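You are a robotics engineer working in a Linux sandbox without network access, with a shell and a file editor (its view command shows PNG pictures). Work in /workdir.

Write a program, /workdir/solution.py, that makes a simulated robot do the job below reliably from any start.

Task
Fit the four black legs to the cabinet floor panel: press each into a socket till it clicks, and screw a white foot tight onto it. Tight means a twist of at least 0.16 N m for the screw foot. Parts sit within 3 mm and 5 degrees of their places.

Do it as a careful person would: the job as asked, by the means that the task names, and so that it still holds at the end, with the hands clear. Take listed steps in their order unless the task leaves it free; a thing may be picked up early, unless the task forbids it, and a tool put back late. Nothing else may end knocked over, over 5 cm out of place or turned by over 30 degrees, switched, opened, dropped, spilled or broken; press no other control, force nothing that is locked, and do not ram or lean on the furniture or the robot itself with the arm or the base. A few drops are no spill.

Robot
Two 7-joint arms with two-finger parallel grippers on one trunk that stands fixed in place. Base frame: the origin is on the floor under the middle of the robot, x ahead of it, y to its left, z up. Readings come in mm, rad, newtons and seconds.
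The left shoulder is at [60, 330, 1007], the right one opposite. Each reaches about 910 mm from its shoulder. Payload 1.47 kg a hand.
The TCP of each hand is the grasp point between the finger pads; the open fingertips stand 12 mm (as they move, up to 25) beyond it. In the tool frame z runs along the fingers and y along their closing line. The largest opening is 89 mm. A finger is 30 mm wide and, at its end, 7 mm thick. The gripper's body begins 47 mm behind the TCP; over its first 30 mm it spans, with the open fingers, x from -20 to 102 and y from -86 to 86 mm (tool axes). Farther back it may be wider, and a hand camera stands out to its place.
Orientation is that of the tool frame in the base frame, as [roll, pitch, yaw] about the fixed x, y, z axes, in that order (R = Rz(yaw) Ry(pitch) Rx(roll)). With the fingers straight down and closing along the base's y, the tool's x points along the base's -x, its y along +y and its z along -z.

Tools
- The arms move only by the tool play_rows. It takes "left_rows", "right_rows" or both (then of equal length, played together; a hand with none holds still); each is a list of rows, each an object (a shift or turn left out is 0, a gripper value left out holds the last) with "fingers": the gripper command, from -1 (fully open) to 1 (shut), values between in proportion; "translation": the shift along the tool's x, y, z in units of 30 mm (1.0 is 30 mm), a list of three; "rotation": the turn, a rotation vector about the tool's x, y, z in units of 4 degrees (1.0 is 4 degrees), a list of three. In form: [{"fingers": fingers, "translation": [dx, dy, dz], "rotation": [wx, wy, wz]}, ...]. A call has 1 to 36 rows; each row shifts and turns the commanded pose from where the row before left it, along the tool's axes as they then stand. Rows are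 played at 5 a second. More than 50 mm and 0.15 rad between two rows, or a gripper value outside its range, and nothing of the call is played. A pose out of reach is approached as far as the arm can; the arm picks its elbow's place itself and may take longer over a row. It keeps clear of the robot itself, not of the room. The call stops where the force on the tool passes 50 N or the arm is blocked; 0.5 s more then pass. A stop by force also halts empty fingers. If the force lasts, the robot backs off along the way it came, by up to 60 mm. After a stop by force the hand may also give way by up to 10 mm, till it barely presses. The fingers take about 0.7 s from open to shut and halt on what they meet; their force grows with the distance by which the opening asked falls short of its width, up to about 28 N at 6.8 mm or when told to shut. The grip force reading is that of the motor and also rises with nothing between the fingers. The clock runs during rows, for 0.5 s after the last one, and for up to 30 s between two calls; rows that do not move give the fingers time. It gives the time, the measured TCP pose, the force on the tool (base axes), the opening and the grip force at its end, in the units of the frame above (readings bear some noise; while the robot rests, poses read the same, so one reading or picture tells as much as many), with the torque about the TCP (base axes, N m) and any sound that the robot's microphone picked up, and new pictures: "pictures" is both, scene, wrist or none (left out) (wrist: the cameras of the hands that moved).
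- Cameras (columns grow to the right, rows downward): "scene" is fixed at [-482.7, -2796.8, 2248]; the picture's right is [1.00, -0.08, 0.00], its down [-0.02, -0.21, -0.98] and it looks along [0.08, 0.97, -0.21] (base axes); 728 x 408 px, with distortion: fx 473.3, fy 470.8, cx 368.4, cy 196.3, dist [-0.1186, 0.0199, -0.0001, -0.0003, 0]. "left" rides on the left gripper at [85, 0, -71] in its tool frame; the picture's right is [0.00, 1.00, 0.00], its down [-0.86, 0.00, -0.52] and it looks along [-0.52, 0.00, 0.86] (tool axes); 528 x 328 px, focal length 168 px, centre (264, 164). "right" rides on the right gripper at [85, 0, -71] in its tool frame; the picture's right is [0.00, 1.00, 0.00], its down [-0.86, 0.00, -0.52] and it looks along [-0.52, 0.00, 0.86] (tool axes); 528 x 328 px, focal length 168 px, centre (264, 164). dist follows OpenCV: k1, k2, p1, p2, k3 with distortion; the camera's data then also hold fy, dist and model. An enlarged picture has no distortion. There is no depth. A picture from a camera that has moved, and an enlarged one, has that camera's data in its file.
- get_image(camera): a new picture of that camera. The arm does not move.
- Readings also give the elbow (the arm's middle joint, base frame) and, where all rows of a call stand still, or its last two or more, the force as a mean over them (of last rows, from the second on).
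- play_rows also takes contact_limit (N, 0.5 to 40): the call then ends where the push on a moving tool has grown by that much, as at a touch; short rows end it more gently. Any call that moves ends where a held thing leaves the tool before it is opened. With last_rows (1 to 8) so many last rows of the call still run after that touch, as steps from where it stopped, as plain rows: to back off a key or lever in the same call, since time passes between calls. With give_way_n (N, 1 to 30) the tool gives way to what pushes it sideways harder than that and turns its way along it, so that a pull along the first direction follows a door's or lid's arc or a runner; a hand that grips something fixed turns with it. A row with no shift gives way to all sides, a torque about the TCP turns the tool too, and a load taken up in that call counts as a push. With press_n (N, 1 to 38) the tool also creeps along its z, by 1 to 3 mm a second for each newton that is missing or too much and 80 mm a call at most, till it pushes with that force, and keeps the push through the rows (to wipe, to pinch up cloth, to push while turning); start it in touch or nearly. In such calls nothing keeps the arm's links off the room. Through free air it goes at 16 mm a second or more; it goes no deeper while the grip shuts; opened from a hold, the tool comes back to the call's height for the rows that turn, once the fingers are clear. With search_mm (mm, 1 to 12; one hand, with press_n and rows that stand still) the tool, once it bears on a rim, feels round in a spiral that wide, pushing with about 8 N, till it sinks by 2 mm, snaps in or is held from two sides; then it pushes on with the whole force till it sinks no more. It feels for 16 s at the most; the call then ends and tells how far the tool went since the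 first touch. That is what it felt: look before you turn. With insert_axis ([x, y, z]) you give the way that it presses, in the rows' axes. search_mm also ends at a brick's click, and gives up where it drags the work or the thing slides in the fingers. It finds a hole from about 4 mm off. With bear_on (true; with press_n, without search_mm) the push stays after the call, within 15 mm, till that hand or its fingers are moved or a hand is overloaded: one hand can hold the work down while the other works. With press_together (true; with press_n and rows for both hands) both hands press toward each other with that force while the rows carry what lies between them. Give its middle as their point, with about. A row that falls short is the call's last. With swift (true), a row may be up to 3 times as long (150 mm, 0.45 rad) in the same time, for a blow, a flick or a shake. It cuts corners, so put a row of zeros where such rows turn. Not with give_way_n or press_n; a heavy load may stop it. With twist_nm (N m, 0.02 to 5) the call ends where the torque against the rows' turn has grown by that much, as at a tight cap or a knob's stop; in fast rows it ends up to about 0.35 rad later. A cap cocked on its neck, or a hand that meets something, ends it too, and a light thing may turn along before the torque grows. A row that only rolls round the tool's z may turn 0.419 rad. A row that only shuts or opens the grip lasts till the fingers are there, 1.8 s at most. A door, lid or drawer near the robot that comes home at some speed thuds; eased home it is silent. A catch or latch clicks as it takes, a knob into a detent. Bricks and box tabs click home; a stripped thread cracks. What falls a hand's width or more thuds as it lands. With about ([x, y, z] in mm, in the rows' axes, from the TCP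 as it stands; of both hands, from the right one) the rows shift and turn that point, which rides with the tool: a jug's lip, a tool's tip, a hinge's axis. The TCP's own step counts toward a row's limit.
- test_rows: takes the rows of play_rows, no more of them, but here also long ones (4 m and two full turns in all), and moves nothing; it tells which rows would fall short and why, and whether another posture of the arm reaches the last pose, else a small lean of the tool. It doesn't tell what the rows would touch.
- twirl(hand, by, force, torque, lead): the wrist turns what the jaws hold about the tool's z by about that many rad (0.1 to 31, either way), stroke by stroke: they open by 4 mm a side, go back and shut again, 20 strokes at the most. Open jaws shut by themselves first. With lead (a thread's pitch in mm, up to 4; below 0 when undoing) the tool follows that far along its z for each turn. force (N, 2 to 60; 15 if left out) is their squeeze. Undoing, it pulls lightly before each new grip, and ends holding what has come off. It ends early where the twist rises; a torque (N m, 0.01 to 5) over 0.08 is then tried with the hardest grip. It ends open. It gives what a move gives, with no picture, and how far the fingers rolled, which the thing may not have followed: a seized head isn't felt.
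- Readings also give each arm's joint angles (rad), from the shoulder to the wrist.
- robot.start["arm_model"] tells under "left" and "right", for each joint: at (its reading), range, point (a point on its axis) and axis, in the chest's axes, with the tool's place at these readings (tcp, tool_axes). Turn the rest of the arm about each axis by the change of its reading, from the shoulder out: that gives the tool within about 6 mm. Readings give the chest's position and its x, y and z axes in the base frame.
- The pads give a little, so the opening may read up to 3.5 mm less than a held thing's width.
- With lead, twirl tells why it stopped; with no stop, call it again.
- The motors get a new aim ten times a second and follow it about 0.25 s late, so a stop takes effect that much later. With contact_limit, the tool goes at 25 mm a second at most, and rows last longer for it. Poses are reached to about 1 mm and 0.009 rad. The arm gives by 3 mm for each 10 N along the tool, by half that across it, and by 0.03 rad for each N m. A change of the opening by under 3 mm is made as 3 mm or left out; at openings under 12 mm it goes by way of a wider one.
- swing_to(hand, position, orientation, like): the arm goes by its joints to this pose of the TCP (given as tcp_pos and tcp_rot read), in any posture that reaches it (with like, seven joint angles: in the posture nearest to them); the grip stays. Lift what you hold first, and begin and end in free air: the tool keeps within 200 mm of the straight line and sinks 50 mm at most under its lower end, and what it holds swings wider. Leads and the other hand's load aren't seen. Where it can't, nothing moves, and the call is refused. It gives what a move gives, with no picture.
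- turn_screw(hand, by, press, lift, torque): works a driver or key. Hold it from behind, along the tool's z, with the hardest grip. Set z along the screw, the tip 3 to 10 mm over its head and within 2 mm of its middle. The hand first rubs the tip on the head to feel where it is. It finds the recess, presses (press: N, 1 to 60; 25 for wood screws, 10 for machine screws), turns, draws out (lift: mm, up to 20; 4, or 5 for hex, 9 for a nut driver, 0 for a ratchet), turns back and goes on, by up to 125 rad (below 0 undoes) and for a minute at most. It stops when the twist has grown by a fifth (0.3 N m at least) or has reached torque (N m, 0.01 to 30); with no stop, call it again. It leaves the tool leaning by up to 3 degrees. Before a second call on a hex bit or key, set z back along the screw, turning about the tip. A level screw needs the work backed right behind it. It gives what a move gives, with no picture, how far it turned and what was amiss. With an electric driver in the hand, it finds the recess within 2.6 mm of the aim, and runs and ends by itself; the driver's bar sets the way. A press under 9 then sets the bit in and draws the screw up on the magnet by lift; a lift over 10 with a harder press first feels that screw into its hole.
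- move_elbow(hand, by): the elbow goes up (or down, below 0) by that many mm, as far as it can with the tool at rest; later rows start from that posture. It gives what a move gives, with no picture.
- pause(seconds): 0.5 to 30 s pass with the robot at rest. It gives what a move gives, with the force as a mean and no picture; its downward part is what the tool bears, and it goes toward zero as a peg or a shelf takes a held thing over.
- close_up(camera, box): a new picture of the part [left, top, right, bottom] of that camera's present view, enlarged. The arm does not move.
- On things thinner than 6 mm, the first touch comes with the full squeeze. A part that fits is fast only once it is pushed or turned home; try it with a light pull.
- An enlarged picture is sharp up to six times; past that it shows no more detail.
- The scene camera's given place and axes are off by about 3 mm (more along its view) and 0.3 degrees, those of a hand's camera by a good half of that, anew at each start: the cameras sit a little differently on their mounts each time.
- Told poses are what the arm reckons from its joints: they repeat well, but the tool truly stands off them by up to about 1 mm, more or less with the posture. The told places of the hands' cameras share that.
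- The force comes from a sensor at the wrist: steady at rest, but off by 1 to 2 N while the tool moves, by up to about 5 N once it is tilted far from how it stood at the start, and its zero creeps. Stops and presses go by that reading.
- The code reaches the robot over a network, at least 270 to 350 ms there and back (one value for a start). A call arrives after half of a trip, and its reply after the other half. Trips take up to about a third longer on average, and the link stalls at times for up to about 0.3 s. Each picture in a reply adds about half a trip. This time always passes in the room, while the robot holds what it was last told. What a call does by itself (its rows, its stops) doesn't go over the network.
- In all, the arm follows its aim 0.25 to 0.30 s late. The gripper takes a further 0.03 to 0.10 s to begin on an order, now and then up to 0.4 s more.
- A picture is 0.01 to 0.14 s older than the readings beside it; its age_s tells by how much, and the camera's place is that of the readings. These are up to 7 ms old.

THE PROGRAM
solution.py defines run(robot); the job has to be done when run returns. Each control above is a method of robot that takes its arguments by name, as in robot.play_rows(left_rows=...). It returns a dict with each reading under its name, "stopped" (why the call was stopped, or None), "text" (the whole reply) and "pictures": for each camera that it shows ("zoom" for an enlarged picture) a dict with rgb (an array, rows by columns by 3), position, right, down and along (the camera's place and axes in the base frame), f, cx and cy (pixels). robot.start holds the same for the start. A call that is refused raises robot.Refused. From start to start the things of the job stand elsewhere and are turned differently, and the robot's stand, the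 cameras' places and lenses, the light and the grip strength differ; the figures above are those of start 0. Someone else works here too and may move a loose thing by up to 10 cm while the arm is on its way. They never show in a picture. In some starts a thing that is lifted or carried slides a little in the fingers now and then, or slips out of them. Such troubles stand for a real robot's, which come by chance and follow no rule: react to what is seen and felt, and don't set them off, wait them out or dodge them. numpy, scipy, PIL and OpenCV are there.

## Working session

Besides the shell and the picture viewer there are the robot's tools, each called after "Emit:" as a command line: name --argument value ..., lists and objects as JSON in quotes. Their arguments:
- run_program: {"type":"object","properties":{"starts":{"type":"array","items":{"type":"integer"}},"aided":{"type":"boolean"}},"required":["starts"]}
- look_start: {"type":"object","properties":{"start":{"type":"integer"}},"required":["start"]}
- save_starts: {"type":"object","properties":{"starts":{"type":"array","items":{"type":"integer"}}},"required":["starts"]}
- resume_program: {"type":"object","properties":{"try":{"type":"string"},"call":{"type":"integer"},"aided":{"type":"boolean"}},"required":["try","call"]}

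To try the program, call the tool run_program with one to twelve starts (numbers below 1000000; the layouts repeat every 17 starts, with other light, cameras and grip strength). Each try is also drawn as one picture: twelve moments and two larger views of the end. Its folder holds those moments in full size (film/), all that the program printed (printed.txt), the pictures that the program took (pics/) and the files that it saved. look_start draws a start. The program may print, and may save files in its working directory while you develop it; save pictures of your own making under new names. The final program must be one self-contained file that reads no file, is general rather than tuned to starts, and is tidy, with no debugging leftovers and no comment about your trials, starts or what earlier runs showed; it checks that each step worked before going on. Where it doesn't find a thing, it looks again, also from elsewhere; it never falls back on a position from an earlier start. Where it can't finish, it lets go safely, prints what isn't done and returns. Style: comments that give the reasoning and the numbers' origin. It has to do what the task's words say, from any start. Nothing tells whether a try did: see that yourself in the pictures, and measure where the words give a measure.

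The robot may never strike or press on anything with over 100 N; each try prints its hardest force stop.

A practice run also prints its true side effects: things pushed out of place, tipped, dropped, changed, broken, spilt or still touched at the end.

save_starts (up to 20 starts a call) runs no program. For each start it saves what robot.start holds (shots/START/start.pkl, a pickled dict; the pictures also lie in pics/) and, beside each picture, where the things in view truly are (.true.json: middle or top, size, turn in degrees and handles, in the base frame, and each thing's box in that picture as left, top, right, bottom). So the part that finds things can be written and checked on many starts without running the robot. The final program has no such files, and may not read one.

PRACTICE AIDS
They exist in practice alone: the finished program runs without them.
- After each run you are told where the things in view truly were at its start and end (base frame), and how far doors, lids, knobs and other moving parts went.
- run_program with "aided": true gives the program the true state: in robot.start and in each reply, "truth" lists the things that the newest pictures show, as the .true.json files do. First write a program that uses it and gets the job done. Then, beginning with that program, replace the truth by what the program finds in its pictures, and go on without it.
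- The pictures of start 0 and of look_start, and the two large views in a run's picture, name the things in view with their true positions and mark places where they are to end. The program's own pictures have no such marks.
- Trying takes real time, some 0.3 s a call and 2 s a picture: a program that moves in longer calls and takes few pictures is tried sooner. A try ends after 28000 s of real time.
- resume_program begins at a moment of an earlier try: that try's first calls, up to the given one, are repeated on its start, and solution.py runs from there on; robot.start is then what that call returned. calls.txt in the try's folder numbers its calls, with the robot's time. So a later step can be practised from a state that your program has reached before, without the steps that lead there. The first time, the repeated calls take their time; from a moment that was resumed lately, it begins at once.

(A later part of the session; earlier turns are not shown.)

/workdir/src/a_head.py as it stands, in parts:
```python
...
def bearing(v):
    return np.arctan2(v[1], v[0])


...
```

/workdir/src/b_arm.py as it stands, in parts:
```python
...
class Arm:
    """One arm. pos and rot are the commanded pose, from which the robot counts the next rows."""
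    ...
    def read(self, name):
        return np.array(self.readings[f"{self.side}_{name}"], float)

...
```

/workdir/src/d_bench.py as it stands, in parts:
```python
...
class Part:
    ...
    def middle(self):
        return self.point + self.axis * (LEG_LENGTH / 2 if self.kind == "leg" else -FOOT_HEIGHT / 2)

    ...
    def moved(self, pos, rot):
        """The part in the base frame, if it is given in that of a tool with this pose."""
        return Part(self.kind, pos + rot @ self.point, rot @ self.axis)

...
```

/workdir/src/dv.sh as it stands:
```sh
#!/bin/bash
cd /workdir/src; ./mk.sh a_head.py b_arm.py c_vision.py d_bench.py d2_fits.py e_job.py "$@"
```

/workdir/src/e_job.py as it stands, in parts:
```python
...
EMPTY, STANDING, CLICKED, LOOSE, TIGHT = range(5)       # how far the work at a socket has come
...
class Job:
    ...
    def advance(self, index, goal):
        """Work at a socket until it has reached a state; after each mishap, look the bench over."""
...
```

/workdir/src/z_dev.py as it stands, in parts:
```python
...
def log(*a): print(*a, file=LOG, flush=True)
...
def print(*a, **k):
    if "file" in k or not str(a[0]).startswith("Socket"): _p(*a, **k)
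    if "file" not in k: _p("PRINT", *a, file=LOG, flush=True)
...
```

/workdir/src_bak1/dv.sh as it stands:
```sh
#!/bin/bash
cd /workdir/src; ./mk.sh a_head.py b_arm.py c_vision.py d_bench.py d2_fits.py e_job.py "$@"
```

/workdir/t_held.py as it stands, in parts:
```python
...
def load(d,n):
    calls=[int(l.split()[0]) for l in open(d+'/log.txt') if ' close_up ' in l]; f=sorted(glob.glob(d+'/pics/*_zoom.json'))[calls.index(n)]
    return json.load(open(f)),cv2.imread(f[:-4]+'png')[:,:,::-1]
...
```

Emit:
run_program --starts '[32,27]'

```text
start 32: the program ran to its end; ended at 1201 s after 473 calls; force stops 0; side effects: none; picture: runs/030_start32/film.png
truly, at the start (base frame, mm): cabinet leg middle [371.0, 92.0, 757.0], turned -132.0 degrees; cabinet leg middle [840.0, 244.0, 757.0], turned 158.0 degrees; cabinet leg middle [547.0, 247.0, 757.0], turned -1.0 degrees; cabinet leg middle [662.0, 200.0, 757.0], turned 77.0 degrees; screw foot middle [605.0, -232.0, 756.0], turned 101.0 degrees; screw foot middle [494.0, -243.0, 756.0], turned -47.0 degrees; screw foot middle [694.0, -253.0, 756.0], turned 101.0 degrees; screw foot middle [772.0, -321.0, 756.0], turned -26.0 degrees; blue pipe stub middle [580.0, 345.0, 780.0], turned -90.0 degrees; red pipe stub middle [630.0, 345.0, 780.0], turned -90.0 degrees; blue pipe stub middle [580.0, 395.0, 780.0], turned -90.0 degrees; red pipe stub middle [630.0, 395.0, 780.0], turned -90.0 degrees; pipe block middle [605.0, 395.0, 752.0], turned -90.0 degrees; blue pipe stub middle [580.0, 445.0, 780.0], turned -90.0 degrees; cabinet floor panel middle [645.0, -35.0, 759.0], turned -90.0 degrees; pressure gauge middle [700.0, 355.0, 757.0], turned -90.0 degrees
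truly, at the end (base frame, mm): cabinet leg middle [705.0, -148.0, 809.0], turned 155.0 degrees; cabinet leg middle [581.0, 72.0, 809.0], turned 59.0 degrees; cabinet leg middle [581.0, -148.0, 809.0], turned 2.0 degrees; screw foot middle [581.0, -148.0, 855.0], turned 6.0 degrees; screw foot middle [705.0, 72.0, 855.0], turned -87.0 degrees; screw foot middle [705.0, -148.0, 855.0], turned 72.0 degrees; screw foot middle [581.0, 72.0, 855.0], turned -46.0 degrees; blue pipe stub middle [580.0, 445.0, 780.0], turned -90.0 degrees; blue pipe stub middle [580.0, 395.0, 780.0], turned -90.0 degrees; red pipe stub middle [630.0, 445.0, 780.0], turned -90.0 degrees; blue pipe stub middle [580.0, 345.0, 780.0], turned -90.0 degrees; red pipe stub middle [630.0, 395.0, 780.0], turned -90.0 degrees; pipe block middle [605.0, 395.0, 752.0], turned -90.0 degrees; red pipe stub middle [630.0, 345.0, 780.0], turned -90.0 degrees
Done: four legs have clicked, and four feet are tight.

start 27: the program ran to its end; ended at 1349 s after 523 calls; force stops 0; side effects: none; picture: runs/030_start27/film.png
truly, at the start (base frame, mm): cabinet leg middle [541.0, 192.0, 757.0], turned 34.0 degrees; cabinet leg middle [780.0, 119.0, 757.0], turned 8.0 degrees; cabinet leg middle [650.0, 175.0, 757.0], turned 23.0 degrees; cabinet leg middle [815.0, 254.0, 757.0], turned 145.0 degrees; screw foot middle [404.0, -327.0, 756.0], turned 57.0 degrees; screw foot middle [601.0, -394.0, 756.0], turned 34.0 degrees; screw foot middle [581.0, -290.0, 756.0], turned 12.0 degrees; screw foot middle [496.0, -285.0, 756.0], turned -64.0 degrees; blue pipe stub middle [580.0, 395.0, 780.0], turned -90.0 degrees; cabinet floor panel middle [645.0, -85.0, 759.0], turned -90.0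 degrees; blue pipe stub middle [580.0, 345.0, 780.0], turned -90.0 degrees; red pipe stub middle [630.0, 395.0, 780.0], turned -90.0 degrees; red pipe stub middle [630.0, 345.0, 780.0], turned -90.0 degrees; blue pipe stub middle [580.0, 295.0, 780.0], turned -90.0 degrees; pipe block middle [605.0, 345.0, 752.0], turned -90.0 degrees
truly, at the end (base frame, mm): cabinet leg middle [709.0, 21.0, 809.0], turned 112.0 degrees; cabinet leg middle [585.0, 22.0, 809.0], turned -141.0 degrees; cabinet leg middle [708.0, -199.0, 809.0], turned -159.0 degrees; cabinet leg middle [584.0, -198.0, 809.0], turned 77.0 degrees; screw foot middle [709.0, 21.0, 855.0], turned 64.0 degrees; screw foot middle [708.0, -199.0, 855.0], turned 7.0 degrees; screw foot middle [584.0, -198.0, 855.0], turned -49.0 degrees; screw foot middle [585.0, 22.0, 855.0], turned -84.0 degrees; blue pipe stub middle [580.0, 395.0, 780.0], turned -90.0 degrees; blue pipe stub middle [580.0, 345.0, 780.0], turned -90.0 degrees; blue pipe stub middle [580.0, 295.0, 780.0], turned -90.0 degrees; pipe block middle [605.0, 345.0, 752.0], turned -90.0 degrees
Socket 3: the left arm was stopped near [ 597. -136.  844.]: stopped in row 32 (left hand): the held thing left the tool; the commanded pose is now the measured one; looking again.
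Done: four legs have clicked, and four feet are tight.
```

View /workdir/runs/030_start27/film.png

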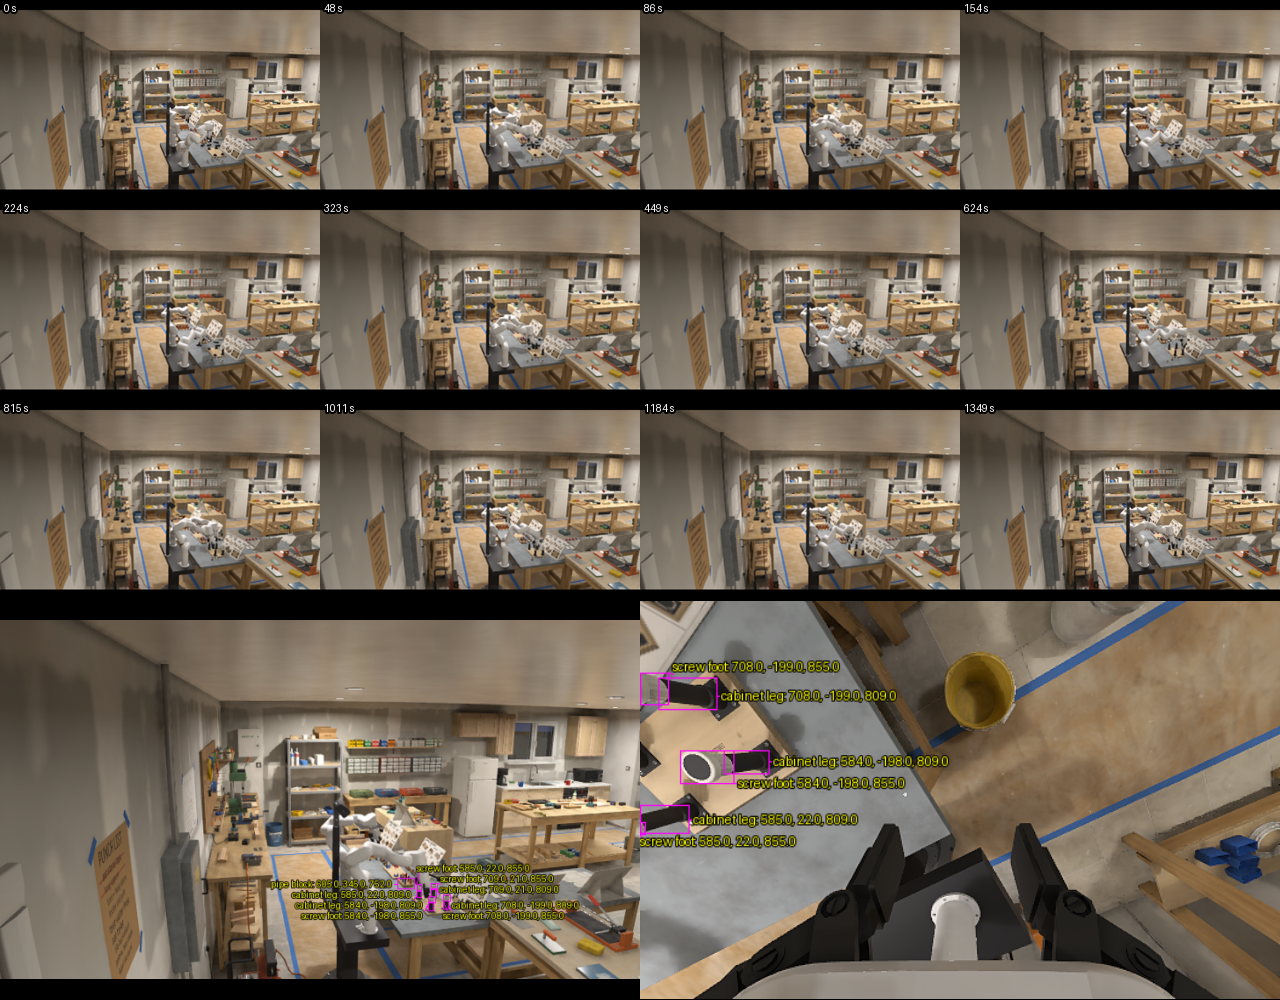

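```bash
cd /workdir; cp -r src src_bak2; head -c 1500 runs/030_start27/calls.txt; echo; grep -n "left the tool" runs/030_start27/calls.txt | cut -c1-300; ls runs/030_start27
```

```text
1 6.7 s play_rows
2 13.2 s play_rows
3 13.6 s get_image
4 17.6 s play_rows
5 17.9 s get_image
6 20.7 s play_rows
7 21.0 s get_image
8 24.8 s play_rows
9 25.2 s get_image
10 30.0 s play_rows
11 31.7 s move_elbow
12 34.5 s play_rows
13 34.9 s get_image
14 39.5 s play_rows
15 39.8 s get_image
16 44.0 s play_rows
17 44.3 s get_image
18 48.3 s play_rows
19 48.6 s get_image
20 56.1 s play_rows
21 61.2 s play_rows
22 61.5 s close_up
23 67.3 s play_rows
24 67.6 s close_up
25 73.6 s play_rows
26 80.6 s play_rows
27 81.0 s close_up
28 86.5 s play_rows
29 86.9 s close_up
30 90.2 s play_rows
31 90.5 s close_up
32 94.9 s play_rows
33 95.2 s close_up
34 98.7 s play_rows
35 99.0 s close_up
36 103.1 s play_rows
37 103.4 s close_up
38 106.0 s play_rows
39 109.9 s play_rows
40 110.3 s close_up
41 111.6 s play_rows
42 114.2 s play_rows
43 115.8 s play_rows
44 116.8 s play_rows
45 118.1 s play_rows
46 123.4 s play_rows
47 127.4 s play_rows
48 128.7 s play_rows
49 136.8 s play_rows
50 138.2 s play_rows
51 146.4 s play_rows
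52 146.7 s close_up
53 148.0 s play_rows
54 150.7 s play_rows
55 151.9 s play_rows
56 153.2 s play_rows
57 154.4 s play_rows
58 162.0 s play_rows
59 162.3 s close_up
60 163.0 s close_up
61 164.8 s play_rows
62 165.8 s play_rows
63 168.7 s play_rows
64 169.9 s play_rows
65 176.3 s play_rows
66 177.8 s play_rows
67 180.1 s move_elbow
68 180.4 s close_up
69 182.5 s play_rows
70 184.6 s play_rows
71 185.7 s play_rows
72 186.8 s play_rows
73 187.9 s play_rows
74 189.1 s play_rows
75
calls.txt
film
film.png
pics
printed.txt
solution.py
```

```bash
cd /workdir; cat src/z_slip.py; cat src/z_dev.py | head -70; ls runs | tail -14; grep -h -E "INJECTED|FOUND|ODD" runs/029_start11/log.txt | cut -c1-220 | head -30
```

```text
# ---- injected slips (test only) ----
RNG = np.random.default_rng(); SLIPS = {"leg": SLIP_LEG, "foot": SLIP_FOOT}
_play0 = Arm.play
def play(self, path, **k):
    if self.held and len(path) > 3 and "contact_limit" not in k and USED.get((self.held.kind, NOW[0]), 0) < SLIPS[self.held.kind][NOW[0]] and RNG.random() < .8:
        USED[self.held.kind, NOW[0]] = USED.get((self.held.kind, NOW[0]), 0) + 1; kind = self.held.kind; oc = self.call; state = {}
        def c(control, **a):
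            rows = a[self.side + "_rows"]
            if state: return {"stopped": "injected", "text": ""}
            i = int(RNG.integers(len(rows))); del rows[i + 4:]; state[0] = 1
            rows[i]["fingers"] = 1 - 2 * (WIDTHS[kind] + 5) / MAX_OPENING
            return oc(control, **a)
        self.call = c
        try: _play0(self, path, **k)
        finally: del self.call
        self.grip(0); self.take_stock(); self.call("pause", seconds=1.5)
        log("INJECTED", kind, self.pos)
        return "injected slip"
    return _play0(self, path, **k)
Arm.play = play
_sv = Job.survey
def survey(self, index):
    _sv(self, index); T = {}
    for arm in self.arms:
        pass
    log("      FOUND", self.state, "; ".join(f"{p.kind} {p.middle} t{np.degrees(np.arccos(p.axis[2])):.0f}" for p in self.bench.parts))
    if self.surveys > 1:
        seen = {}
        for t in ALL.values():
            if t["name"] in ("cabinet leg", "screw foot") and t["centre"][2] < 800: seen[tuple(t["centre"])] = t
        odd = [t for t in seen.values() if not any(np.linalg.norm(p.middle - t["centre"]) < 6 for p in self.bench.parts) or t["tilt"] not in (0, 93) or t["centre"][2] > 757]
        log("      ODD", "; ".join(f"{t['name'][-4:]} {t['centre']} t{t['tilt']} y{t['yaw']}" for t in odd))
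Job.survey = survey
ALL = {}; NS = [0]
_pic = Arm.picture
def picture(self):
    p = _pic(self)
    if NS[0] % 8 == 0: ALL.clear(); PICS.append([])
    NS[0] += 1; PICS[-1].append({**p.__dict__, "rgb": p.rgb.astype("u1")})
    for t in self.readings.get("truth") or []: ALL[tuple(np.round(np.array(t["centre"]) / 3))] = t
    if NS[0] % 8 == 0: pickle.dump(dict(pics=PICS[-1], truth=list(ALL.values())), open(f"survey{NS[0] // 8}.pkl", "wb"))
    return p
PICS = []
Arm.picture = picture

USED = {}; NOW = [0]
_adv = Job.advance
def advance(self, index, goal):
    NOW[0] = index
    if goal == CLICKED or any(SLIP_FOOT): _adv(self, index, goal)
Job.advance = advance


# ======================= development overlay =======================
import sys, time, traceback
np.set_printoptions(precision=1, suppress=True, linewidth=200)
LOG = open("log.txt", "w"); N = [0, 0]; T0 = time.process_time()
def log(*a): print(*a, file=LOG, flush=True)
def who(d=2):
    out = []; f = sys._getframe(d)
    while f and len(out) < 3:
        n = f.f_code.co_name
        if n not in ("play", "move", "call", "<lambda>", "<genexpr>", "w", "_call", "work", "run", "<listcomp>", "swing"): out.append(n)
        if n in ("work", "run"): break
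        f = f.f_back
    return "/".join(out[::-1])
_c = Arm.call
def _call(self, control, **a):
    r = _c(self, control, **a); N[0] += 1
    rows = a.get(self.side + "_rows"); extra = {k: v for k, v in a.items() if k in ("contact_limit", "twist_nm", "press_n", "by", "torque")}
    p, R = self.pose()
    log(f"{N[0]:3d} t{r.get('t',0):.0f} {self.side[0]} {who()} {control if not rows else len(rows)} {extra or ''} p{p} lean{np.degrees(np.arccos(-R[2,2])):.0f} az{np.degrees(bearing(R[:,1])+np.pi/2):.0f} F{self.read('force')} Tz{self.read('torque')[2]:.2f} w{self.read('grip_width')} q{self.read('joint angles')[[2,4,5,6]]}",
        f"STOP[{r['stopped'][:70]}]" if r.get("stopped") else "", f"HEARD[{r['heard']}]" if r.get("heard") else "")
    if r.get("stopped") or "measured one" in r["text"]:
        t = [l for l in r["text"].split("\n") if not l.startswith(("left_", "right_", "t:", "chest", "truth"))]
        log("      text:", " | ".join(t)[:330])
    if control in ("close_up", "get_image") and r.get("truth") and control == "close_up":
        log("      truth:", "; ".join(f"{t['name'].split()[-1]} {t['centre']} y{t['yaw']} t{t['tilt']}" for t in r["truth"] if t["name"] in ("cabinet leg", "screw foot", "cabinet floor panel")))
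    return r
Arm.call = _call
_f = fit
def fit(picture, model, spreads, ranges, screens, white=False):
    change, share = _f(picture, model, spreads, ranges, screens, white); N[1] += 1
    pieces = model(change); name = who()
    log(f"      fit#{N[1]} {name} change{np.round(change,2).tolist()} share {share:.2f} mid{np.vstack(pieces).mean(0)}")
    try:
        w, n = outline(picture, pieces, picture.mask(screens), 3)
        im = (255 * (picture.rgb[:, :, ::-1] / 255) ** .6).astype("u1").copy()
        for u, v in w @ picture.project(np.vstack(pieces)):
            if 0 <= v < im.shape[0] - 1 and 0 <= u < im.shape[1] - 1: im[int(round(v)), int(round(u))] = (0, 0, 255)
        cv2.putText(im, f"{name.split('/')[-1]} {share:.2f}", (3, im.shape[0] - 6), 0, .5, (0, 255, 255), 1)
        cv2.imwrite(f"fit{N[1]:03d}.png", im)
    except Exception as e: log("draw failed", e)
    return change, share
_p = print
def print(*a, **k):
    if "file" in k or not str(a[0]).startswith("Socket"): _p(*a, **k)
    if "file" not in k: _p("PRINT", *a, file=LOG, flush=True)
import pickle
CAL = []
_ss = Job.sight_socket
def sight_socket(self, arm, index):
    r = _ss(self, arm, index)
    CAL.append(dict(side=arm.side, index=index, state=self.state[index], plate=r, pose=arm.pose(), yaw=self.bench.yaw, opening=arm.opening, call=N[0],
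                    held=arm.held.moved(*arm.pose()).__dict__ if arm.held else None, truth=arm.readings.get("truth")))
    pickle.dump(CAL, open("cal.pkl", "wb"))
    return r
Job.sight_socket = sight_socket
_cal = Job.calibrate
def calibrate(self, arm):
    _cal(self, arm); log("      CAMERA", arm.side, arm.camera_error)
Job.calibrate = calibrate
_run = run
def run(robot):
    try: _run(robot)
    except Exception: log(traceback.format_exc()); raise
    _p("calls", N[0], "cpu", round(time.process_time() - T0))
023_start8
024_start16
025_start16
026_start16
027_start16
028_start10
028_start11
028_start12
029_start11
029_start12
029_start13
029_start14
030_start27
030_start32
      FOUND [0, 0, 0, 0] foot [ 662. -276.  756.] t0; foot [ 838. -286.  756.] t0; foot [ 752. -228.  756.] t0; foot [ 560. -258.  756.] t0; leg [499.1 196.3 757. ] t93; leg [625.3 199.3 757. ] t93; leg [440.7 321.2 757.
INJECTED leg [453.8  98.6 801.3]
      FOUND [0, 0, 0, 0] foot [ 838. -288.  756.] t0; foot [ 560. -260.  756.] t0; foot [ 752. -228.  756.] t0; foot [ 660. -278.  756.] t0; leg [625.2 199.1 757. ] t93; leg [499.2 196.2 757. ] t93; leg [442.8  95.6 757.
      ODD 
INJECTED leg [ 702.9   69.  1018.4]
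      FOUND [2, 0, 0, 0] foot [ 838. -288.  756.] t0; foot [ 660. -278.  756.] t0; foot [ 752. -228.  756.] t0; foot [ 558. -260.  756.] t0; leg [659.2 -75.5 775. ] t93; leg [625. 199. 757.] t93; leg [440.7 321.2 757. ] 
      ODD  leg [658.0, -75.0, 775.0] t93 y111.0
INJECTED leg [635.   24.2 840.7]
      FOUND [2, 0, 0, 0] foot [ 752. -228.  756.] t0; foot [ 838. -288.  756.] t0; foot [ 660. -278.  756.] t0; foot [ 558. -260.  756.] t0; leg [595. -10. 775.] t93; leg [625.3 199.5 757. ] t93; leg [440.7 320.9 757. ] 
      ODD  leg [594.0, -9.0, 775.0] t93 y103.0
INJECTED leg [614.  197.1 797.7]
      FOUND [2, 2, 0, 0] foot [ 838. -288.  756.] t0; foot [ 752. -228.  756.] t0; foot [ 558. -260.  756.] t0; foot [ 660. -278.  756.] t0; leg [611.7 199.7 757. ] t93; leg [440.7 321.1 757. ] t93
      ODD 
INJECTED leg [599.8 193.7 807.4]
      FOUND [2, 2, 0, 0] foot [ 660. -278.  756.] t0; foot [ 838. -288.  756.] t0; foot [ 752. -228.  756.] t0; foot [ 558. -260.  756.] t0; leg [601.5 200.3 757. ] t93; leg [440.8 320.7 757. ] t93
      ODD 
INJECTED leg [520.2 230.8 810.9]
      FOUND [2, 2, 2, 0] foot [ 752. -228.  756.] t0; foot [ 838. -288.  756.] t0; foot [ 660. -278.  756.] t0; foot [ 558. -260.  756.] t0; leg [527.2 258.7 757. ] t93
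      ODD 
INJECTED leg [572.7  85.9 866.8]
      FOUND [2, 2, 2, 0] foot [ 838. -288.  756.] t0; foot [ 660. -278.  756.] t0; foot [ 558. -260.  756.] t0; foot [ 752. -228.  756.] t0
      ODD  leg [95.0, 700.0, 17.0] t93 y17.0
      FOUND [2, 2, 2, 0] foot [ 752. -228.  756.] t0; foot [ 660. -278.  756.] t0; foot [ 558. -260.  756.] t0; foot [ 838. -288.  756.] t0
      ODD  leg [95.0, 700.0, 17.0] t93 y17.0
      FOUND [2, 2, 2, 0] foot [ 838. -288.  756.] t0; foot [ 752. -228.  756.] t0; foot [ 560. -260.  756.] t0; foot [ 660. -278.  756.] t0
      ODD  leg [95.0, 700.0, 17.0] t93 y17.0
      FOUND [2, 2, 2, 0] foot [ 838. -288.  756.] t0; foot [ 752. -228.  756.] t0; foot [ 660. -278.  756.] t0; foot [ 558. -260.  756.] t0
      ODD  leg [95.0, 700.0, 17.0] t93 y17.0
      FOUND [2, 2, 2, 0] foot [ 752. -228.  756.] t0; foot [ 838. -288.  756.] t0; foot [ 660. -278.  756.] t0; foot [ 558. -260.  756.] t0
      ODD  leg [95.0, 700.0, 17.0] t93 y17.0
```

```bash
cd /workdir; cat > src/z_path.py <<'EOF'
# ---- log of loaded carries (test only) ----
_play1 = Arm.play
def play(self, path, **k):
    if self.held and len(path) > 3 and "contact_limit" not in k:
        P = [self.held.moved(*p) for p in path]
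        log("CARRY", self.held.kind, self.side[0], len(path), " ".join(f"({q.middle[0]:.0f},{q.middle[1]:.0f} h{q.bottom - 740:.0f} t{np.degrees(np.arccos(q.axis[2])):.0f} y{np.degrees(bearing(q.axis)):.0f})" for q in [P[int(round(i))] for i in np.linspace(1, len(P) - 1, 6)]), "max", round(max(q.bottom for q in P) - 740))
    return _play1(self, path, **k)
Arm.play = play
EOF
cat > src/x3.py <<'EOF'
def work(self):
    for index in range(4):
        self.advance(index, CLICKED)
Job.work = work
EOF
src/dv.sh z_dev.py z_path.py x3.py; grep -h -E "INJECTED|ODD  leg" runs/029_start1[234]/log.txt | cut -c1-120 | uniq | head -50
```

```text
INJECTED leg [623.5 158.8 826.6]
      ODD  leg [31.0, 524.0, 17.0] t93 y-59.0
INJECTED leg [633.7  61.5 847.2]
      ODD  leg [31.0, 524.0, 17.0] t93 y-59.0
INJECTED leg [588.5 132.1 820.7]
      ODD  leg [31.0, 524.0, 17.0] t93 y-59.0
INJECTED leg [ 590.4 -135.3  865.2]
      ODD  leg [31.0, 524.0, 17.0] t93 y-59.0
INJECTED leg [688.6  51.6 842. ]
      ODD  leg [627.0, 135.0, 775.0] t93 y98.0
INJECTED leg [480.7 110.2 803. ]
INJECTED leg [479.8  59.3 797.3]
INJECTED leg [677.2 342.2 821.9]
INJECTED leg [643.4 307.8 810. ]
INJECTED leg [586.2 332.4 804. ]
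INJECTED leg [587.8 163.7 866.7]
      ODD  leg [306.0, 203.0, 17.0] t93 y-61.0
INJECTED leg [ 646.5 -184.1  851.3]
      ODD  leg [278.0, -324.0, 17.0] t93 y-131.0
INJECTED leg [644.9  47.8 849. ]
      ODD  leg [278.0, -324.0, 17.0] t93 y-131.0
INJECTED leg [664.3 121.9 803.5]
      ODD  leg [278.0, -324.0, 17.0] t93 y-131.0
INJECTED leg [724.  141.3 800.7]
      ODD  leg [278.0, -324.0, 17.0] t93 y-131.0
INJECTED leg [600.4 157.9 810.5]
      ODD  leg [278.0, -324.0, 17.0] t93 y-131.0
      ODD  leg [562.0, -54.0, 775.0] t93 y-51.0;  leg [278.0, -324.0, 17.0] t93 y-131.0
      ODD  leg [278.0, -324.0, 17.0] t93 y-131.0
```

Emit:
run_program --starts '[11,12,13,14]' --aided true

```text
start 11: the program ran to its end; ended at 421 s after 200 calls; force stops 0; side effects: none; picture: runs/031_start11/film.png
truly, at the start (base frame, mm): cabinet leg middle [444.0, 107.0, 757.0], turned -171.0 degrees; cabinet leg middle [439.0, 322.0, 757.0], turned -28.0 degrees; cabinet leg middle [624.0, 200.0, 757.0], turned 35.0 degrees; cabinet leg middle [498.0, 197.0, 757.0], turned 129.0 degrees; screw foot middle [751.0, -228.0, 756.0], turned 90.0 degrees; screw foot middle [659.0, -278.0, 756.0], turned 87.0 degrees; screw foot middle [558.0, -259.0, 756.0], turned 125.0 degrees; screw foot middle [837.0, -288.0, 756.0], turned -84.0 degrees; blue pipe stub middle [580.0, 345.0, 780.0], turned -90.0 degrees; red pipe stub middle [630.0, 345.0, 780.0], turned -90.0 degrees; cabinet floor panel middle [645.0, -35.0, 759.0], turned -90.0 degrees; blue pipe stub middle [580.0, 395.0, 780.0], turned -90.0 degrees; red pipe stub middle [630.0, 395.0, 780.0], turned -90.0 degrees; pipe block middle [605.0, 395.0, 752.0], turned -90.0 degrees; blue pipe stub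 middle [580.0, 445.0, 780.0], turned -90.0 degrees; pressure gauge middle [700.0, 355.0, 757.0], turned -90.0 degrees
truly, at the end (base frame, mm): cabinet leg middle [707.0, -146.0, 809.0], turned 109.0 degrees; cabinet leg middle [583.0, 74.0, 809.0], turned 48.0 degrees; cabinet leg middle [583.0, -146.0, 809.0], turned -32.0 degrees; cabinet leg middle [707.0, 74.0, 809.0], turned 71.0 degrees; screw foot middle [751.0, -228.0, 756.0], turned 90.0 degrees; screw foot middle [659.0, -278.0, 756.0], turned 87.0 degrees; screw foot middle [558.0, -259.0, 756.0], turned 125.0 degrees; screw foot middle [837.0, -288.0, 756.0], turned -84.0 degrees; blue pipe stub middle [580.0, 445.0, 780.0], turned -90.0 degrees; blue pipe stub middle [580.0, 395.0, 780.0], turned -90.0 degrees; red pipe stub middle [630.0, 445.0, 780.0], turned -90.0 degrees; blue pipe stub middle [580.0, 345.0, 780.0], turned -90.0 degrees; red pipe stub middle [630.0, 395.0, 780.0], turned -90.0 degrees; pipe block middle [605.0, 395.0, 752.0], turned -90.0 degrees; red pipe stub middle [630.0, 345.0, 780.0], turned -90.0 degrees
Not done: socket 1 has a leg without a foot.
Not done: socket 2 has a leg without a foot.
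Not done: socket 3 has a leg without a foot.
Not done: socket 4 has a leg without a foot.
calls 200 cpu 11

start 12: the program ran to its end; ended at 998 s after 424 calls; force stops 0; side effects: wj leg3 on the floor; picture: runs/031_start12/film.png
truly, at the start (base frame, mm): cabinet leg middle [539.0, 258.0, 757.0], turned -59.0 degrees; cabinet leg middle [825.0, 217.0, 757.0], turned -141.0 degrees; cabinet leg middle [638.0, 222.0, 757.0], turned -121.0 degrees; cabinet leg middle [407.0, 75.0, 757.0], turned -66.0 degrees; screw foot middle [568.0, -239.0, 756.0], turned -136.0 degrees; screw foot middle [437.0, -118.0, 756.0], turned 97.0 degrees; screw foot middle [695.0, -243.0, 756.0], turned -107.0 degrees; screw foot middle [724.0, -324.0, 756.0], turned 52.0 degrees; blue pipe stub middle [580.0, 345.0, 780.0], turned -90.0 degrees; red pipe stub middle [630.0, 345.0, 780.0], turned -90.0 degrees; blue pipe stub middle [580.0, 395.0, 780.0], turned -90.0 degrees; red pipe stub middle [630.0, 395.0, 780.0], turned -90.0 degrees; pipe block middle [605.0, 395.0, 752.0], turned -90.0 degrees; blue pipe stub middle [580.0, 445.0, 780.0], turned -90.0 degrees; red pipe stub middle [630.0, 445.0, 780.0], turned -90.0 degrees; pressure gauge middle [700.0, 355.0, 757.0], turned -90.0 degrees
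truly, at the end (base frame, mm): cabinet leg middle [583.0, -145.0, 809.0], turned 69.0 degrees; cabinet leg middle [707.0, -145.0, 809.0], turned 101.0 degrees; cabinet leg middle [332.0, -320.0, 17.0], turned 164.0 degrees; screw foot middle [568.0, -239.0, 756.0], turned -136.0 degrees; screw foot middle [437.0, -118.0, 756.0], turned 97.0 degrees; screw foot middle [695.0, -243.0, 756.0], turned -107.0 degrees; screw foot middle [724.0, -324.0, 756.0], turned 52.0 degrees; blue pipe stub middle [580.0, 445.0, 780.0], turned -90.0 degrees; blue pipe stub middle [580.0, 395.0, 780.0], turned -90.0 degrees; red pipe stub middle [630.0, 445.0, 780.0], turned -90.0 degrees; blue pipe stub middle [580.0, 345.0, 780.0], turned -90.0 degrees; red pipe stub middle [630.0, 395.0, 780.0], turned -90.0 degrees; pipe block middle [605.0, 395.0, 752.0], turned -90.0 degrees; red pipe stub middle [630.0, 345.0, 780.0], turned -90.0 degrees
solution.py:1533: RuntimeWarning: invalid value encountered in arccos
  log("CARRY", self.held.kind, self.side[0], len(path), " ".join(f"({q.middle[0]:.0f},{q.middle[1]:.0f} h{q.bottom - 740:.0f} t{np.degrees(np.arccos(q.axis[2])):.0f} y{np.degrees(bearing(q.axis)):.0f})" for q in [P[int(round(i))] for i in np.linspace(1, len(P) - 1, 6)]), "max", round(max(q.bottom for q in P) - 740))
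Not done: socket 1 has a leg without a foot.
Not done: socket 2 has a leg without a foot.
Not done: socket 3 has a leg without a foot.
Not done: socket 4 has no leg.
calls 424 cpu 49

start 13: the program ran to its end; ended at 477 s after 209 calls; force stops 0; side effects: none; picture: runs/031_start13/film.png
truly, at the start (base frame, mm): cabinet leg middle [561.0, 289.0, 757.0], turned -91.0 degrees; cabinet leg middle [774.0, 331.0, 757.0], turned 128.0 degrees; cabinet leg middle [492.0, 150.0, 757.0], turned 86.0 degrees; cabinet leg middle [661.0, 316.0, 757.0], turned 72.0 degrees; screw foot middle [735.0, -128.0, 756.0], turned 178.0 degrees; screw foot middle [395.0, -79.0, 756.0], turned 119.0 degrees; screw foot middle [600.0, -198.0, 756.0], turned 13.0 degrees; screw foot middle [488.0, -179.0, 756.0], turned -163.0 degrees; cabinet floor panel middle [645.0, 65.0, 759.0], turned -90.0 degrees; blue pipe stub middle [580.0, 445.0, 780.0], turned -90.0 degrees; red pipe stub middle [630.0, 445.0, 780.0], turned -90.0 degrees; blue pipe stub middle [580.0, 495.0, 780.0], turned -90.0 degrees; red pipe stub middle [630.0, 495.0, 780.0], turned -90.0 degrees
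truly, at the end (base frame, mm): cabinet leg middle [707.0, -45.0, 809.0], turned -80.0 degrees; cabinet leg middle [583.0, -45.0, 809.0], turned 86.0 degrees; cabinet leg middle [707.0, 175.0, 809.0], turned 47.0 degrees; cabinet leg middle [583.0, 175.0, 809.0], turned -83.0 degrees; screw foot middle [735.0, -128.0, 756.0], turned 178.0 degrees; screw foot middle [395.0, -79.0, 756.0], turned 119.0 degrees; screw foot middle [600.0, -198.0, 756.0], turned 13.0 degrees; screw foot middle [488.0, -179.0, 756.0], turned -163.0 degrees; blue pipe stub middle [580.0, 495.0, 780.0], turned -90.0 degrees; blue pipe stub middle [580.0, 545.0, 780.0], turned -90.0 degrees; blue pipe stub middle [580.0, 445.0, 780.0], turned -90.0 degrees; red pipe stub middle [630.0, 495.0, 780.0], turned -90.0 degrees; red pipe stub middle [630.0, 545.0, 780.0], turned -90.0 degrees; red pipe stub middle [630.0, 445.0, 780.0], turned -90.0 degrees; pipe block middle [605.0, 495.0, 752.0], turned -90.0 degrees
Not done: socket 1 has a leg without a foot.
Not done: socket 2 has a leg without a foot.
Not done: socket 3 has a leg without a foot.
Not done: socket 4 has a leg without a foot.
calls 209 cpu 12

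start 14: the program ran to its end; ended at 444 s after 199 calls; force stops 0; side effects: none; picture: runs/031_start14/film.png
truly, at the start (base frame, mm): cabinet leg middle [777.0, 201.0, 757.0], turned 51.0 degrees; cabinet leg middle [656.0, 122.0, 757.0], turned 137.0 degrees; cabinet leg middle [737.0, 99.0, 757.0], turned -15.0 degrees; cabinet leg middle [486.0, 118.0, 757.0], turned -98.0 degrees; screw foot middle [476.0, -215.0, 756.0], turned 20.0 degrees; screw foot middle [625.0, -322.0, 756.0], turned -111.0 degrees; screw foot middle [709.0, -359.0, 756.0], turned 64.0 degrees; screw foot middle [502.0, -378.0, 756.0], turned -60.0 degrees; blue pipe stub middle [580.0, 295.0, 780.0], turned -90.0 degrees; blue pipe stub middle [580.0, 345.0, 780.0], turned -90.0 degrees; red pipe stub middle [630.0, 295.0, 780.0], turned -90.0 degrees; red pipe stub middle [630.0, 345.0, 780.0], turned -90.0 degrees; blue pipe stub middle [580.0, 395.0, 780.0], turned -90.0 degrees; cabinet floor panel middle [645.0, -85.0, 759.0], turned -90.0 degrees; pipe block middle [605.0, 345.0, 752.0], turned -90.0 degrees; red pipe stub middle [630.0, 395.0, 780.0], turned -90.0 degrees
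truly, at the end (base frame, mm): cabinet leg middle [583.0, -195.0, 809.0], turned -173.0 degrees; cabinet leg middle [707.0, 25.0, 809.0], turned 92.0 degrees; cabinet leg middle [583.0, 25.0, 809.0], turned -75.0 degrees; cabinet leg middle [707.0, -195.0, 809.0], turned 110.0 degrees; screw foot middle [476.0, -215.0, 756.0], turned 20.0 degrees; screw foot middle [625.0, -322.0, 756.0], turned -111.0 degrees; screw foot middle [709.0, -359.0, 756.0], turned 64.0 degrees; screw foot middle [502.0, -378.0, 756.0], turned -60.0 degrees; blue pipe stub middle [580.0, 395.0, 780.0], turned -90.0 degrees; blue pipe stub middle [580.0, 345.0, 780.0], turned -90.0 degrees; red pipe stub middle [630.0, 395.0, 780.0], turned -90.0 degrees; blue pipe stub middle [580.0, 295.0, 780.0], turned -90.0 degrees; red pipe stub middle [630.0, 345.0, 780.0], turned -90.0 degrees; pipe block middle [605.0, 345.0, 752.0], turned -90.0 degrees; red pipe stub middle [630.0, 295.0, 780.0], turned -90.0 degrees
Not done: socket 1 has a leg without a foot.
Not done: socket 2 has a leg without a foot.
Not done: socket 3 has a leg without a foot.
Not done: socket 4 has a leg without a foot.
calls 199 cpu 12
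```

```bash
cd /workdir; grep -h -E "CARRY|PRINT" runs/031_start12/log.txt | cut -c1-230 | head -16; grep -n -B6 -A3 "left the tool" runs/031_start12/log.txt | cut -c1-260 | head -30
```

```text
CARRY leg l 21 (827,218 h37 t93 y-141) (806,159 h59 t77 y-131) (780,86 h96 t59 y-124) (760,24 h66 t44 y-121) (734,-63 h38 t22 y-117) (710,-145 h60 t0 y-54) max 99
CARRY leg l 27 (640,224 h46 t92 y-121) (609,245 h92 t78 y-106) (592,225 h51 t62 y-92) (605,178 h42 t43 y-80) (647,123 h38 t23 y-69) (709,77 h60 t0 y-68) max 93
CARRY leg r 36 (409,76 h25 t92 y-67) (464,69 h50 t91 y-86) (511,38 h61 t77 y-101) (543,-5 h60 t58 y-111) (569,-70 h103 t31 y-118) (583,-145 h73 tnan y-24) max 108
PRINT Socket 3: the right arm was stopped near [501.  34. 833.]: stopped in row 14 (right hand): the held thing left the tool; the commanded pose is now the measured one; looking again.
CARRY leg l 16 (543,261 h84 t93 y-59) (541,173 h19 t75 y-64) (545,79 h52 t56 y-66) (551,17 h50 t42 y-67) (565,-70 h38 t21 y-67) (583,-146 h60 t0 y53) max 84
PRINT Socket 4: no loose leg is to be seen within reach; looking again.
PRINT Socket 4: no loose leg is to be seen within reach; looking again.
PRINT Socket 4: no loose leg is to be seen within reach; looking again.
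PRINT Socket 4: no loose leg is to be seen within reach; looking again.
PRINT Socket 4: no loose leg is to be seen within reach; looking again.
PRINT Socket 4: no loose leg is to be seen within reach; looking again.
PRINT Socket 4: no loose leg is to be seen within reach; looking again.
PRINT Socket 4: no loose leg is to be seen within reach; looking again.
PRINT Not done: socket 1 has a leg without a foot.
PRINT Not done: socket 2 has a leg without a foot.
PRINT Not done: socket 3 has a leg without a foot.
197-142 t306 r stand_leg/fetch_leg/pick 1  p[415.7  57.5 815.4] lean47 az114 F[-0.1 -0.1  0.2] Tz-0.03 w43.5 q[ 0.2  1.1  0.8 -2.3]  
198-143 t309 r fetch_leg/pick/feel 9 {'contact_limit': 8} p[417.9  57.5 770.5] lean47 az114 F[ 0.2 -0.3  0.3] Tz-0.04 w43.5 q[ 0.3  1.1  0.8 -2.4]  
199-144 t310 r fetch_leg/pick/grip 1  p[416.8  57.6 770.4] lean47 az113 F[ 0.4 -0.3  0.2] Tz0.00 w31.9 q[ 0.3  1.1  0.8 -2.4]  
200-145 t311 r stand_leg/fetch_leg/pick 1  p[416.9  57.5 778.4] lean47 az113 F[ 0.1 -0.3 -0.2] Tz-0.02 w31.9 q[ 0.3  1.1  0.8 -2.4]  
201-146 t313 r stand_leg/fetch_leg/pick 2  p[417.   57.6 795.2] lean47 az113 F[-0.3  0.  -0.3] Tz-0.05 w31.9 q[ 0.3  1.1  0.8 -2.3]  
202-CARRY leg r 36 (409,76 h25 t92 y-67) (464,69 h50 t91 y-86) (511,38 h61 t77 y-101) (543,-5 h60 t58 y-111) (569,-70 h103 t31 y-118) (583,-145 h73 tnan y-24) max 108
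203:147 t316 r stand_leg/set_on/travel 36  p[500.8  33.5 833.3] lean52 az79 F[ 0.1 -0.1  0.3] Tz-0.02 w0.0 q[ 0.1  1.   1.1 -1.3] STOP[stopped in row 14 (right hand): the held thing left the tool; the comm] 
204:      text: right joints allow a turn about the tool's z of: [4.363, -1.745] | stopped in row 14 (right hand): the held thing left the tool; the commanded pose is now the measured one
205:PRINT Socket 3: the right arm was stopped near [501.  34. 833.]: stopped in row 14 (right hand): the held thing left the tool; the commanded pose is now the measured one; looking again.
206-148 t318 l advance/let_go/grip 1  p[ 382.   520.8 1080.5] lean14 az28 F[-0.1  0.  -0.3] Tz0.00 w61.2 q[ 0.   0.   1.2 -0.1]  HEARD[thud, thud]
207-149 t320 r advance/let_go/grip 1  p[500.7  33.5 833.3] lean52 az79 F[ 0.1 -0.1  0.3] Tz-0.02 w61.2 q[ 0.1  1.   1.1 -1.3]  
208-150 t325 r advance/survey/travel 19  p[ 358.9 -316.6 1040.5] lean14 az0 F[ 0.4 -0.4 -0.3] Tz0.01 w61.2 q[0.  0.  1.2 0. ]  
```

```bash
cd /workdir; grep -h -E "CARRY|PRINT" runs/031_start1[134]/log.txt | cut -c1-230
```

```text
CARRY leg r 41 (445,107 h25 t93 y-171) (550,72 h57 t90 y-164) (629,13 h58 t75 y-162) (675,-44 h57 t55 y-163) (702,-104 h57 t28 y-167) (709,-148 h60 t0 y97) max 62
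CARRY leg l 42 (502,197 h25 t93 y129) (564,150 h52 t84 y139) (605,104 h57 t67 y146) (636,69 h46 t45 y153) (668,56 h58 t22 y160) (709,76 h60 t0 y-93) max 60
CARRY leg l 24 (625,199 h25 t93 y36) (618,201 h27 t92 y13) (612,202 h29 t92 y-15) (607,202 h32 t92 y-38) (603,202 h36 t92 y-67) (600,200 h40 t93 y-90) max 40
CARRY leg r 29 (599,200 h29 t92 y-90) (615,150 h99 t87 y-102) (623,79 h58 t71 y-115) (621,12 h41 t52 y-123) (606,-74 h96 t25 y-131) (584,-148 h60 t0 y-74) max 102
CARRY leg l 10 (440,322 h49 t93 y-28) (461,306 h37 t91 y-43) (472,297 h42 t91 y-51) (492,277 h36 t91 y-66) (502,265 h35 t92 y-74) (520,240 h40 t93 y-90) max 49
CARRY leg l 21 (518,241 h24 t92 y-89) (516,222 h19 t82 y-87) (519,187 h20 t66 y-84) (529,155 h20 t51 y-82) (552,111 h42 t27 y-79) (585,75 h60 t0 y-152) max 60
PRINT Not done: socket 1 has a leg without a foot.
PRINT Not done: socket 2 has a leg without a foot.
PRINT Not done: socket 3 has a leg without a foot.
PRINT Not done: socket 4 has a leg without a foot.
CARRY leg r 33 (561,289 h34 t93 y-91) (609,230 h51 t86 y-113) (649,167 h58 t71 y-132) (683,90 h38 t47 y-149) (701,23 h50 t24 y-161) (709,-43 h60 t0 y92) max 60
CARRY leg l 11 (494,150 h38 t93 y-0) (485,125 h35 t92 y6) (473,99 h32 t92 y13) (467,87 h33 t92 y17) (454,63 h37 t92 y23) (440,40 h40 t93 y30) max 40
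CARRY leg l 41 (440,39 h25 t93 y30) (504,55 h39 t86 y67) (566,80 h38 t69 y99) (616,108 h37 t49 y123) (667,143 h56 t25 y147) (709,176 h60 t0 y-100) max 60
CARRY leg l 32 (774,332 h26 t93 y128) (749,342 h46 t92 y159) (714,345 h52 t91 y-172) (670,340 h54 t90 y-144) (619,331 h54 t91 y-116) (560,320 h40 t93 y-90) max 55
CARRY leg r 19 (565,322 h24 t93 y-91) (530,301 h20 t82 y-80) (510,231 h20 t63 y-69) (519,155 h29 t45 y-64) (553,39 h38 t20 y-59) (583,-45 h60 t0 y60) max 60
CARRY leg l 39 (661,315 h25 t93 y72) (645,318 h23 t99 y43) (629,321 h22 t104 y7) (617,322 h30 t104 y-25) (607,322 h32 t98 y-60) (600,320 h40 t93 y-90) max 40
CARRY leg l 35 (605,322 h24 t93 y-90) (614,290 h68 t87 y-113) (615,261 h77 t73 y-128) (610,229 h79 t51 y-141) (601,203 h58 t28 y-150) (585,176 h60 t0 y98) max 84
PRINT Not done: socket 1 has a leg without a foot.
PRINT Not done: socket 2 has a leg without a foot.
PRINT Not done: socket 3 has a leg without a foot.
PRINT Not done: socket 4 has a leg without a foot.
CARRY leg l 16 (485,117 h25 t92 y-98) (500,25 h21 t72 y-95) (530,-68 h38 t52 y-92) (561,-124 h38 t38 y-89) (625,-183 h57 t19 y-84) (706,-198 h60 t0 y-51) max 60
CARRY leg l 28 (655,120 h52 t93 y-146) (653,165 h20 t80 y-127) (641,171 h20 t65 y-111) (642,132 h20 t43 y-96) (666,78 h51 t23 y-85) (709,25 h60 t0 y-88) max 60
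CARRY leg l 34 (776,199 h24 t93 y51) (748,181 h24 t98 y23) (712,166 h47 t102 y-9) (679,159 h56 t101 y-36) (637,157 h37 t97 y-66) (600,160 h40 t93 y-90) max 56
CARRY leg l 43 (604,158 h25 t92 y-91) (619,94 h45 t85 y-129) (625,24 h108 t69 y-163) (619,-57 h38 t46 y163) (604,-129 h38 t24 y134) (580,-198 h60 t0 y45) max 108
CARRY leg l 17 (739,106 h29 t93 y-16) (714,114 h31 t90 y-30) (688,124 h30 t89 y-45) (660,135 h34 t90 y-60) (631,147 h37 t91 y-75) (600,160 h40 t93 y-90) max 40
CARRY leg l 39 (596,158 h25 t93 y-89) (597,133 h36 t87 y-116) (598,103 h50 t70 y-143) (595,77 h41 t49 y-163) (591,48 h58 t23 y178) (585,25 h60 t0 y38) max 63
PRINT Not done: socket 1 has a leg without a foot.
PRINT Not done: socket 2 has a leg without a foot.
PRINT Not done: socket 3 has a leg without a foot.
PRINT Not done: socket 4 has a leg without a foot.
```

```bash
cd /workdir; cat > slips.py <<'EOF'
import glob,re
for f in sorted(glob.glob('runs/*/log.txt')):
    L=open(f).read().split('\n')
    for i,l in enumerate(L):
        if 'STOP[' in l and 'left the tool' in l:
            m=re.search(r't(\d+) (\w) (\S+) (\S+).*?p\[(.*?)\] lean(\d+) az(\S+).*in row (\d+)',l)
            before=[x for x in L[:i] if 'truth:' in x][-1]
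            seenb={tuple(map(float,x)) for x in re.findall(r'leg \[(\S+), (\S+), (\S+)\]',' '.join(x for x in L[:i] if 'truth:' in x))}
            new=[]
            for x in L[i:i+120]:
                if 'truth:' in x:
                    for a in re.findall(r'leg \[(\S+), (\S+), (\S+)\] y(\S+) t(\d+)',x):
                        p=tuple(map(float,a[:3]))
                        if p[2]<800 and not any(abs(p[0]-q[0])+abs(p[1]-q[1])+abs(p[2]-q[2])<6 for q in seenb): new.append(a); seenb.add(p)
            print(f.split('/')[1], m.groups() if m else l[:150], '->', new[:1])
EOF
python3 slips.py
```

```text
018_start1 ('97', 'l', 'stand_leg/set_on/travel', '25', '661.  -49.6 854.5', '25', '202', '21') -> [('668.0', '9.0', '775.0', '-66.0', '93')]
020_start7 ('138', 'r', 'stand_leg/set_on/travel', '36', ' 699.7 -176.4  864.7', '45', '-66', '36') -> [('671.0', '-139.0', '775.0', '-50.0', '93')]
020_start8 ('145', 'r', 'stand_leg/set_on/travel', '36', '486.9  33.4 814.3', '46', '127', '12') -> [('417.0', '-143.0', '757.0', '100.0', '93')]
023_start8 ('232', 'l', 'set_on/travel/call3', '30', '530.3 175.6 852.2', '37', '51', '8') -> [('514.0', '163.0', '757.0', '149.0', '93')]
023_start8 ('458', 'l', 'put_down/travel/call3', '32', '601.8 153.2 797.6', '3', '-89', '32') -> [('603.0', '150.0', '757.0', '-174.0', '93')]
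028_start10 ('226', 'l', 'stand_leg/set_on/travel', '18', '693.8 -18.8 865. ', '13', '82', '9') -> [('830.0', '208.0', '757.0', '-110.0', '93')]
028_start10 ('1067', 'r', 'fetch_leg/put_down/travel', '36', '435.5  35.9 810.9', '22', '81', '30') -> [('404.0', '28.0', '757.0', '-45.0', '93')]
029_start12 ('534', 'l', 'set_on/travel/c', '15', '588.4 132.1 820.7', '29', '71', '8') -> [('575.0', '188.0', '757.0', '150.0', '93')]
029_start14 ('1015', 'r', 'stand_leg/set_on/travel', '32', ' 609.3 -109.1  882.4', '44', '-10', '25') -> [('562.0', '-54.0', '775.0', '-51.0', '93')]
031_start12 ('316', 'r', 'stand_leg/set_on/travel', '36', '500.8  33.5 833.3', '52', '79', '14') -> [('332.0', '-320.0', '17.0', '164.0', '93')]
```

```bash
cd /workdir; cat lib.py; ls data | head -30; ls shots | head -30; python3 - <<'EOF'
import pickle,glob
d=pickle.load(open(sorted(glob.glob('data/g*.pkl'))[0],'rb')); print(type(d), d.keys() if hasattr(d,'keys') else len(d))
EOF
cat src/g1.py
```

```text
import pickle,sys,time,glob
exec(''.join(open('/workdir/src/'+f).read() for f in('a_head.py','b_arm.py','c_vision.py','d_bench.py','d2_fits.py','e_job.py')))
np.set_printoptions(precision=2,suppress=True,linewidth=170)
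def P(d):
    p=Picture.__new__(Picture); p.__dict__=d; return p
def bgr(p): return np.ascontiguousarray(p.rgb[:,:,::-1].astype('u1'))
import json,re
def zoom(run,n):
    f=f'/workdir/runs/{run}/pics/{n:03d}_zoom'; j=json.load(open(f+'.json')); j['rgb']=cv2.imread(f+'.png')[:,:,::-1]
    return j
det.pkl
g0.pkl
g1.pkl
g10.pkl
g11.pkl
g12.pkl
g13.pkl
g14.pkl
g15.pkl
g16.pkl
g2.pkl
g3.pkl
g4.pkl
g5.pkl
g6.pkl
g7.pkl
g8.pkl
g9.pkl
odd
worlds.pkl
0
1
10
11
12
13
14
15
16
2
3
4
5
6
7
8
9
<class 'dict'> dict_keys(['survey', 'look', 'truth'])
import pickle
np.set_printoptions(precision=2,suppress=True,linewidth=170)
class Flat:
    def height(s,p,w,without=None): return np.full(p.shape[:-1],820.)
def run(robot):
    rd=dict(robot.start); B=Flat()
    A={s:Arm(robot,s,rd,B) for s in('left','right')}
    T={}; out={'survey':[],'look':[]}
    def note():
        for t in rd.get('truth',[]): T[(t['name'],tuple(t['centre']))]=t
    def go(a,p,R):
        a.travel(p,R); q=a.chain.solve(p[None],R[None])
    def park(a):
        sg=1 if a.side=='left' else -1
        go(a,np.array([380,sg*520,1080.]),leaning(sg*.5,np.radians(14)))
    for a in A.values(): a.grip(16)
    park(A['right'])
    for s,sts in (('left',[(480,90),(740,90),(740,330),(480,330)]),('right',[(480,-110),(740,-110),(740,-350),(480,-350)])):
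        a=A[s]
        for x,y in sts:
            R=leaning(0,np.radians(14)); p=np.array([x,y,BENCH+390])-R@CAMERA
            go(a,p,R); out['survey'].append(a.picture()); note()
        park(a)
    out['truth']=list(T.values())
    for s,name in (('left','cabinet leg'),('right','screw foot')):
        a=A[s]
        for t in [t for t in out['truth'] if t['name']==name][:4]:
            c=np.array(t['centre'])
            P,R=a.aims(c,290,np.radians([0,10,20,30]),[0])
            q,g=a.feasible(P,R,16); i=np.argmax(g>0)
            go(a,P[i],R[i]); z=a.close_up(c[None],80); z['truth']=rd['truth']; z['of']=t; out['look'].append(z)
        park(a)
    pickle.dump(out,open('g.pkl','wb'))
```

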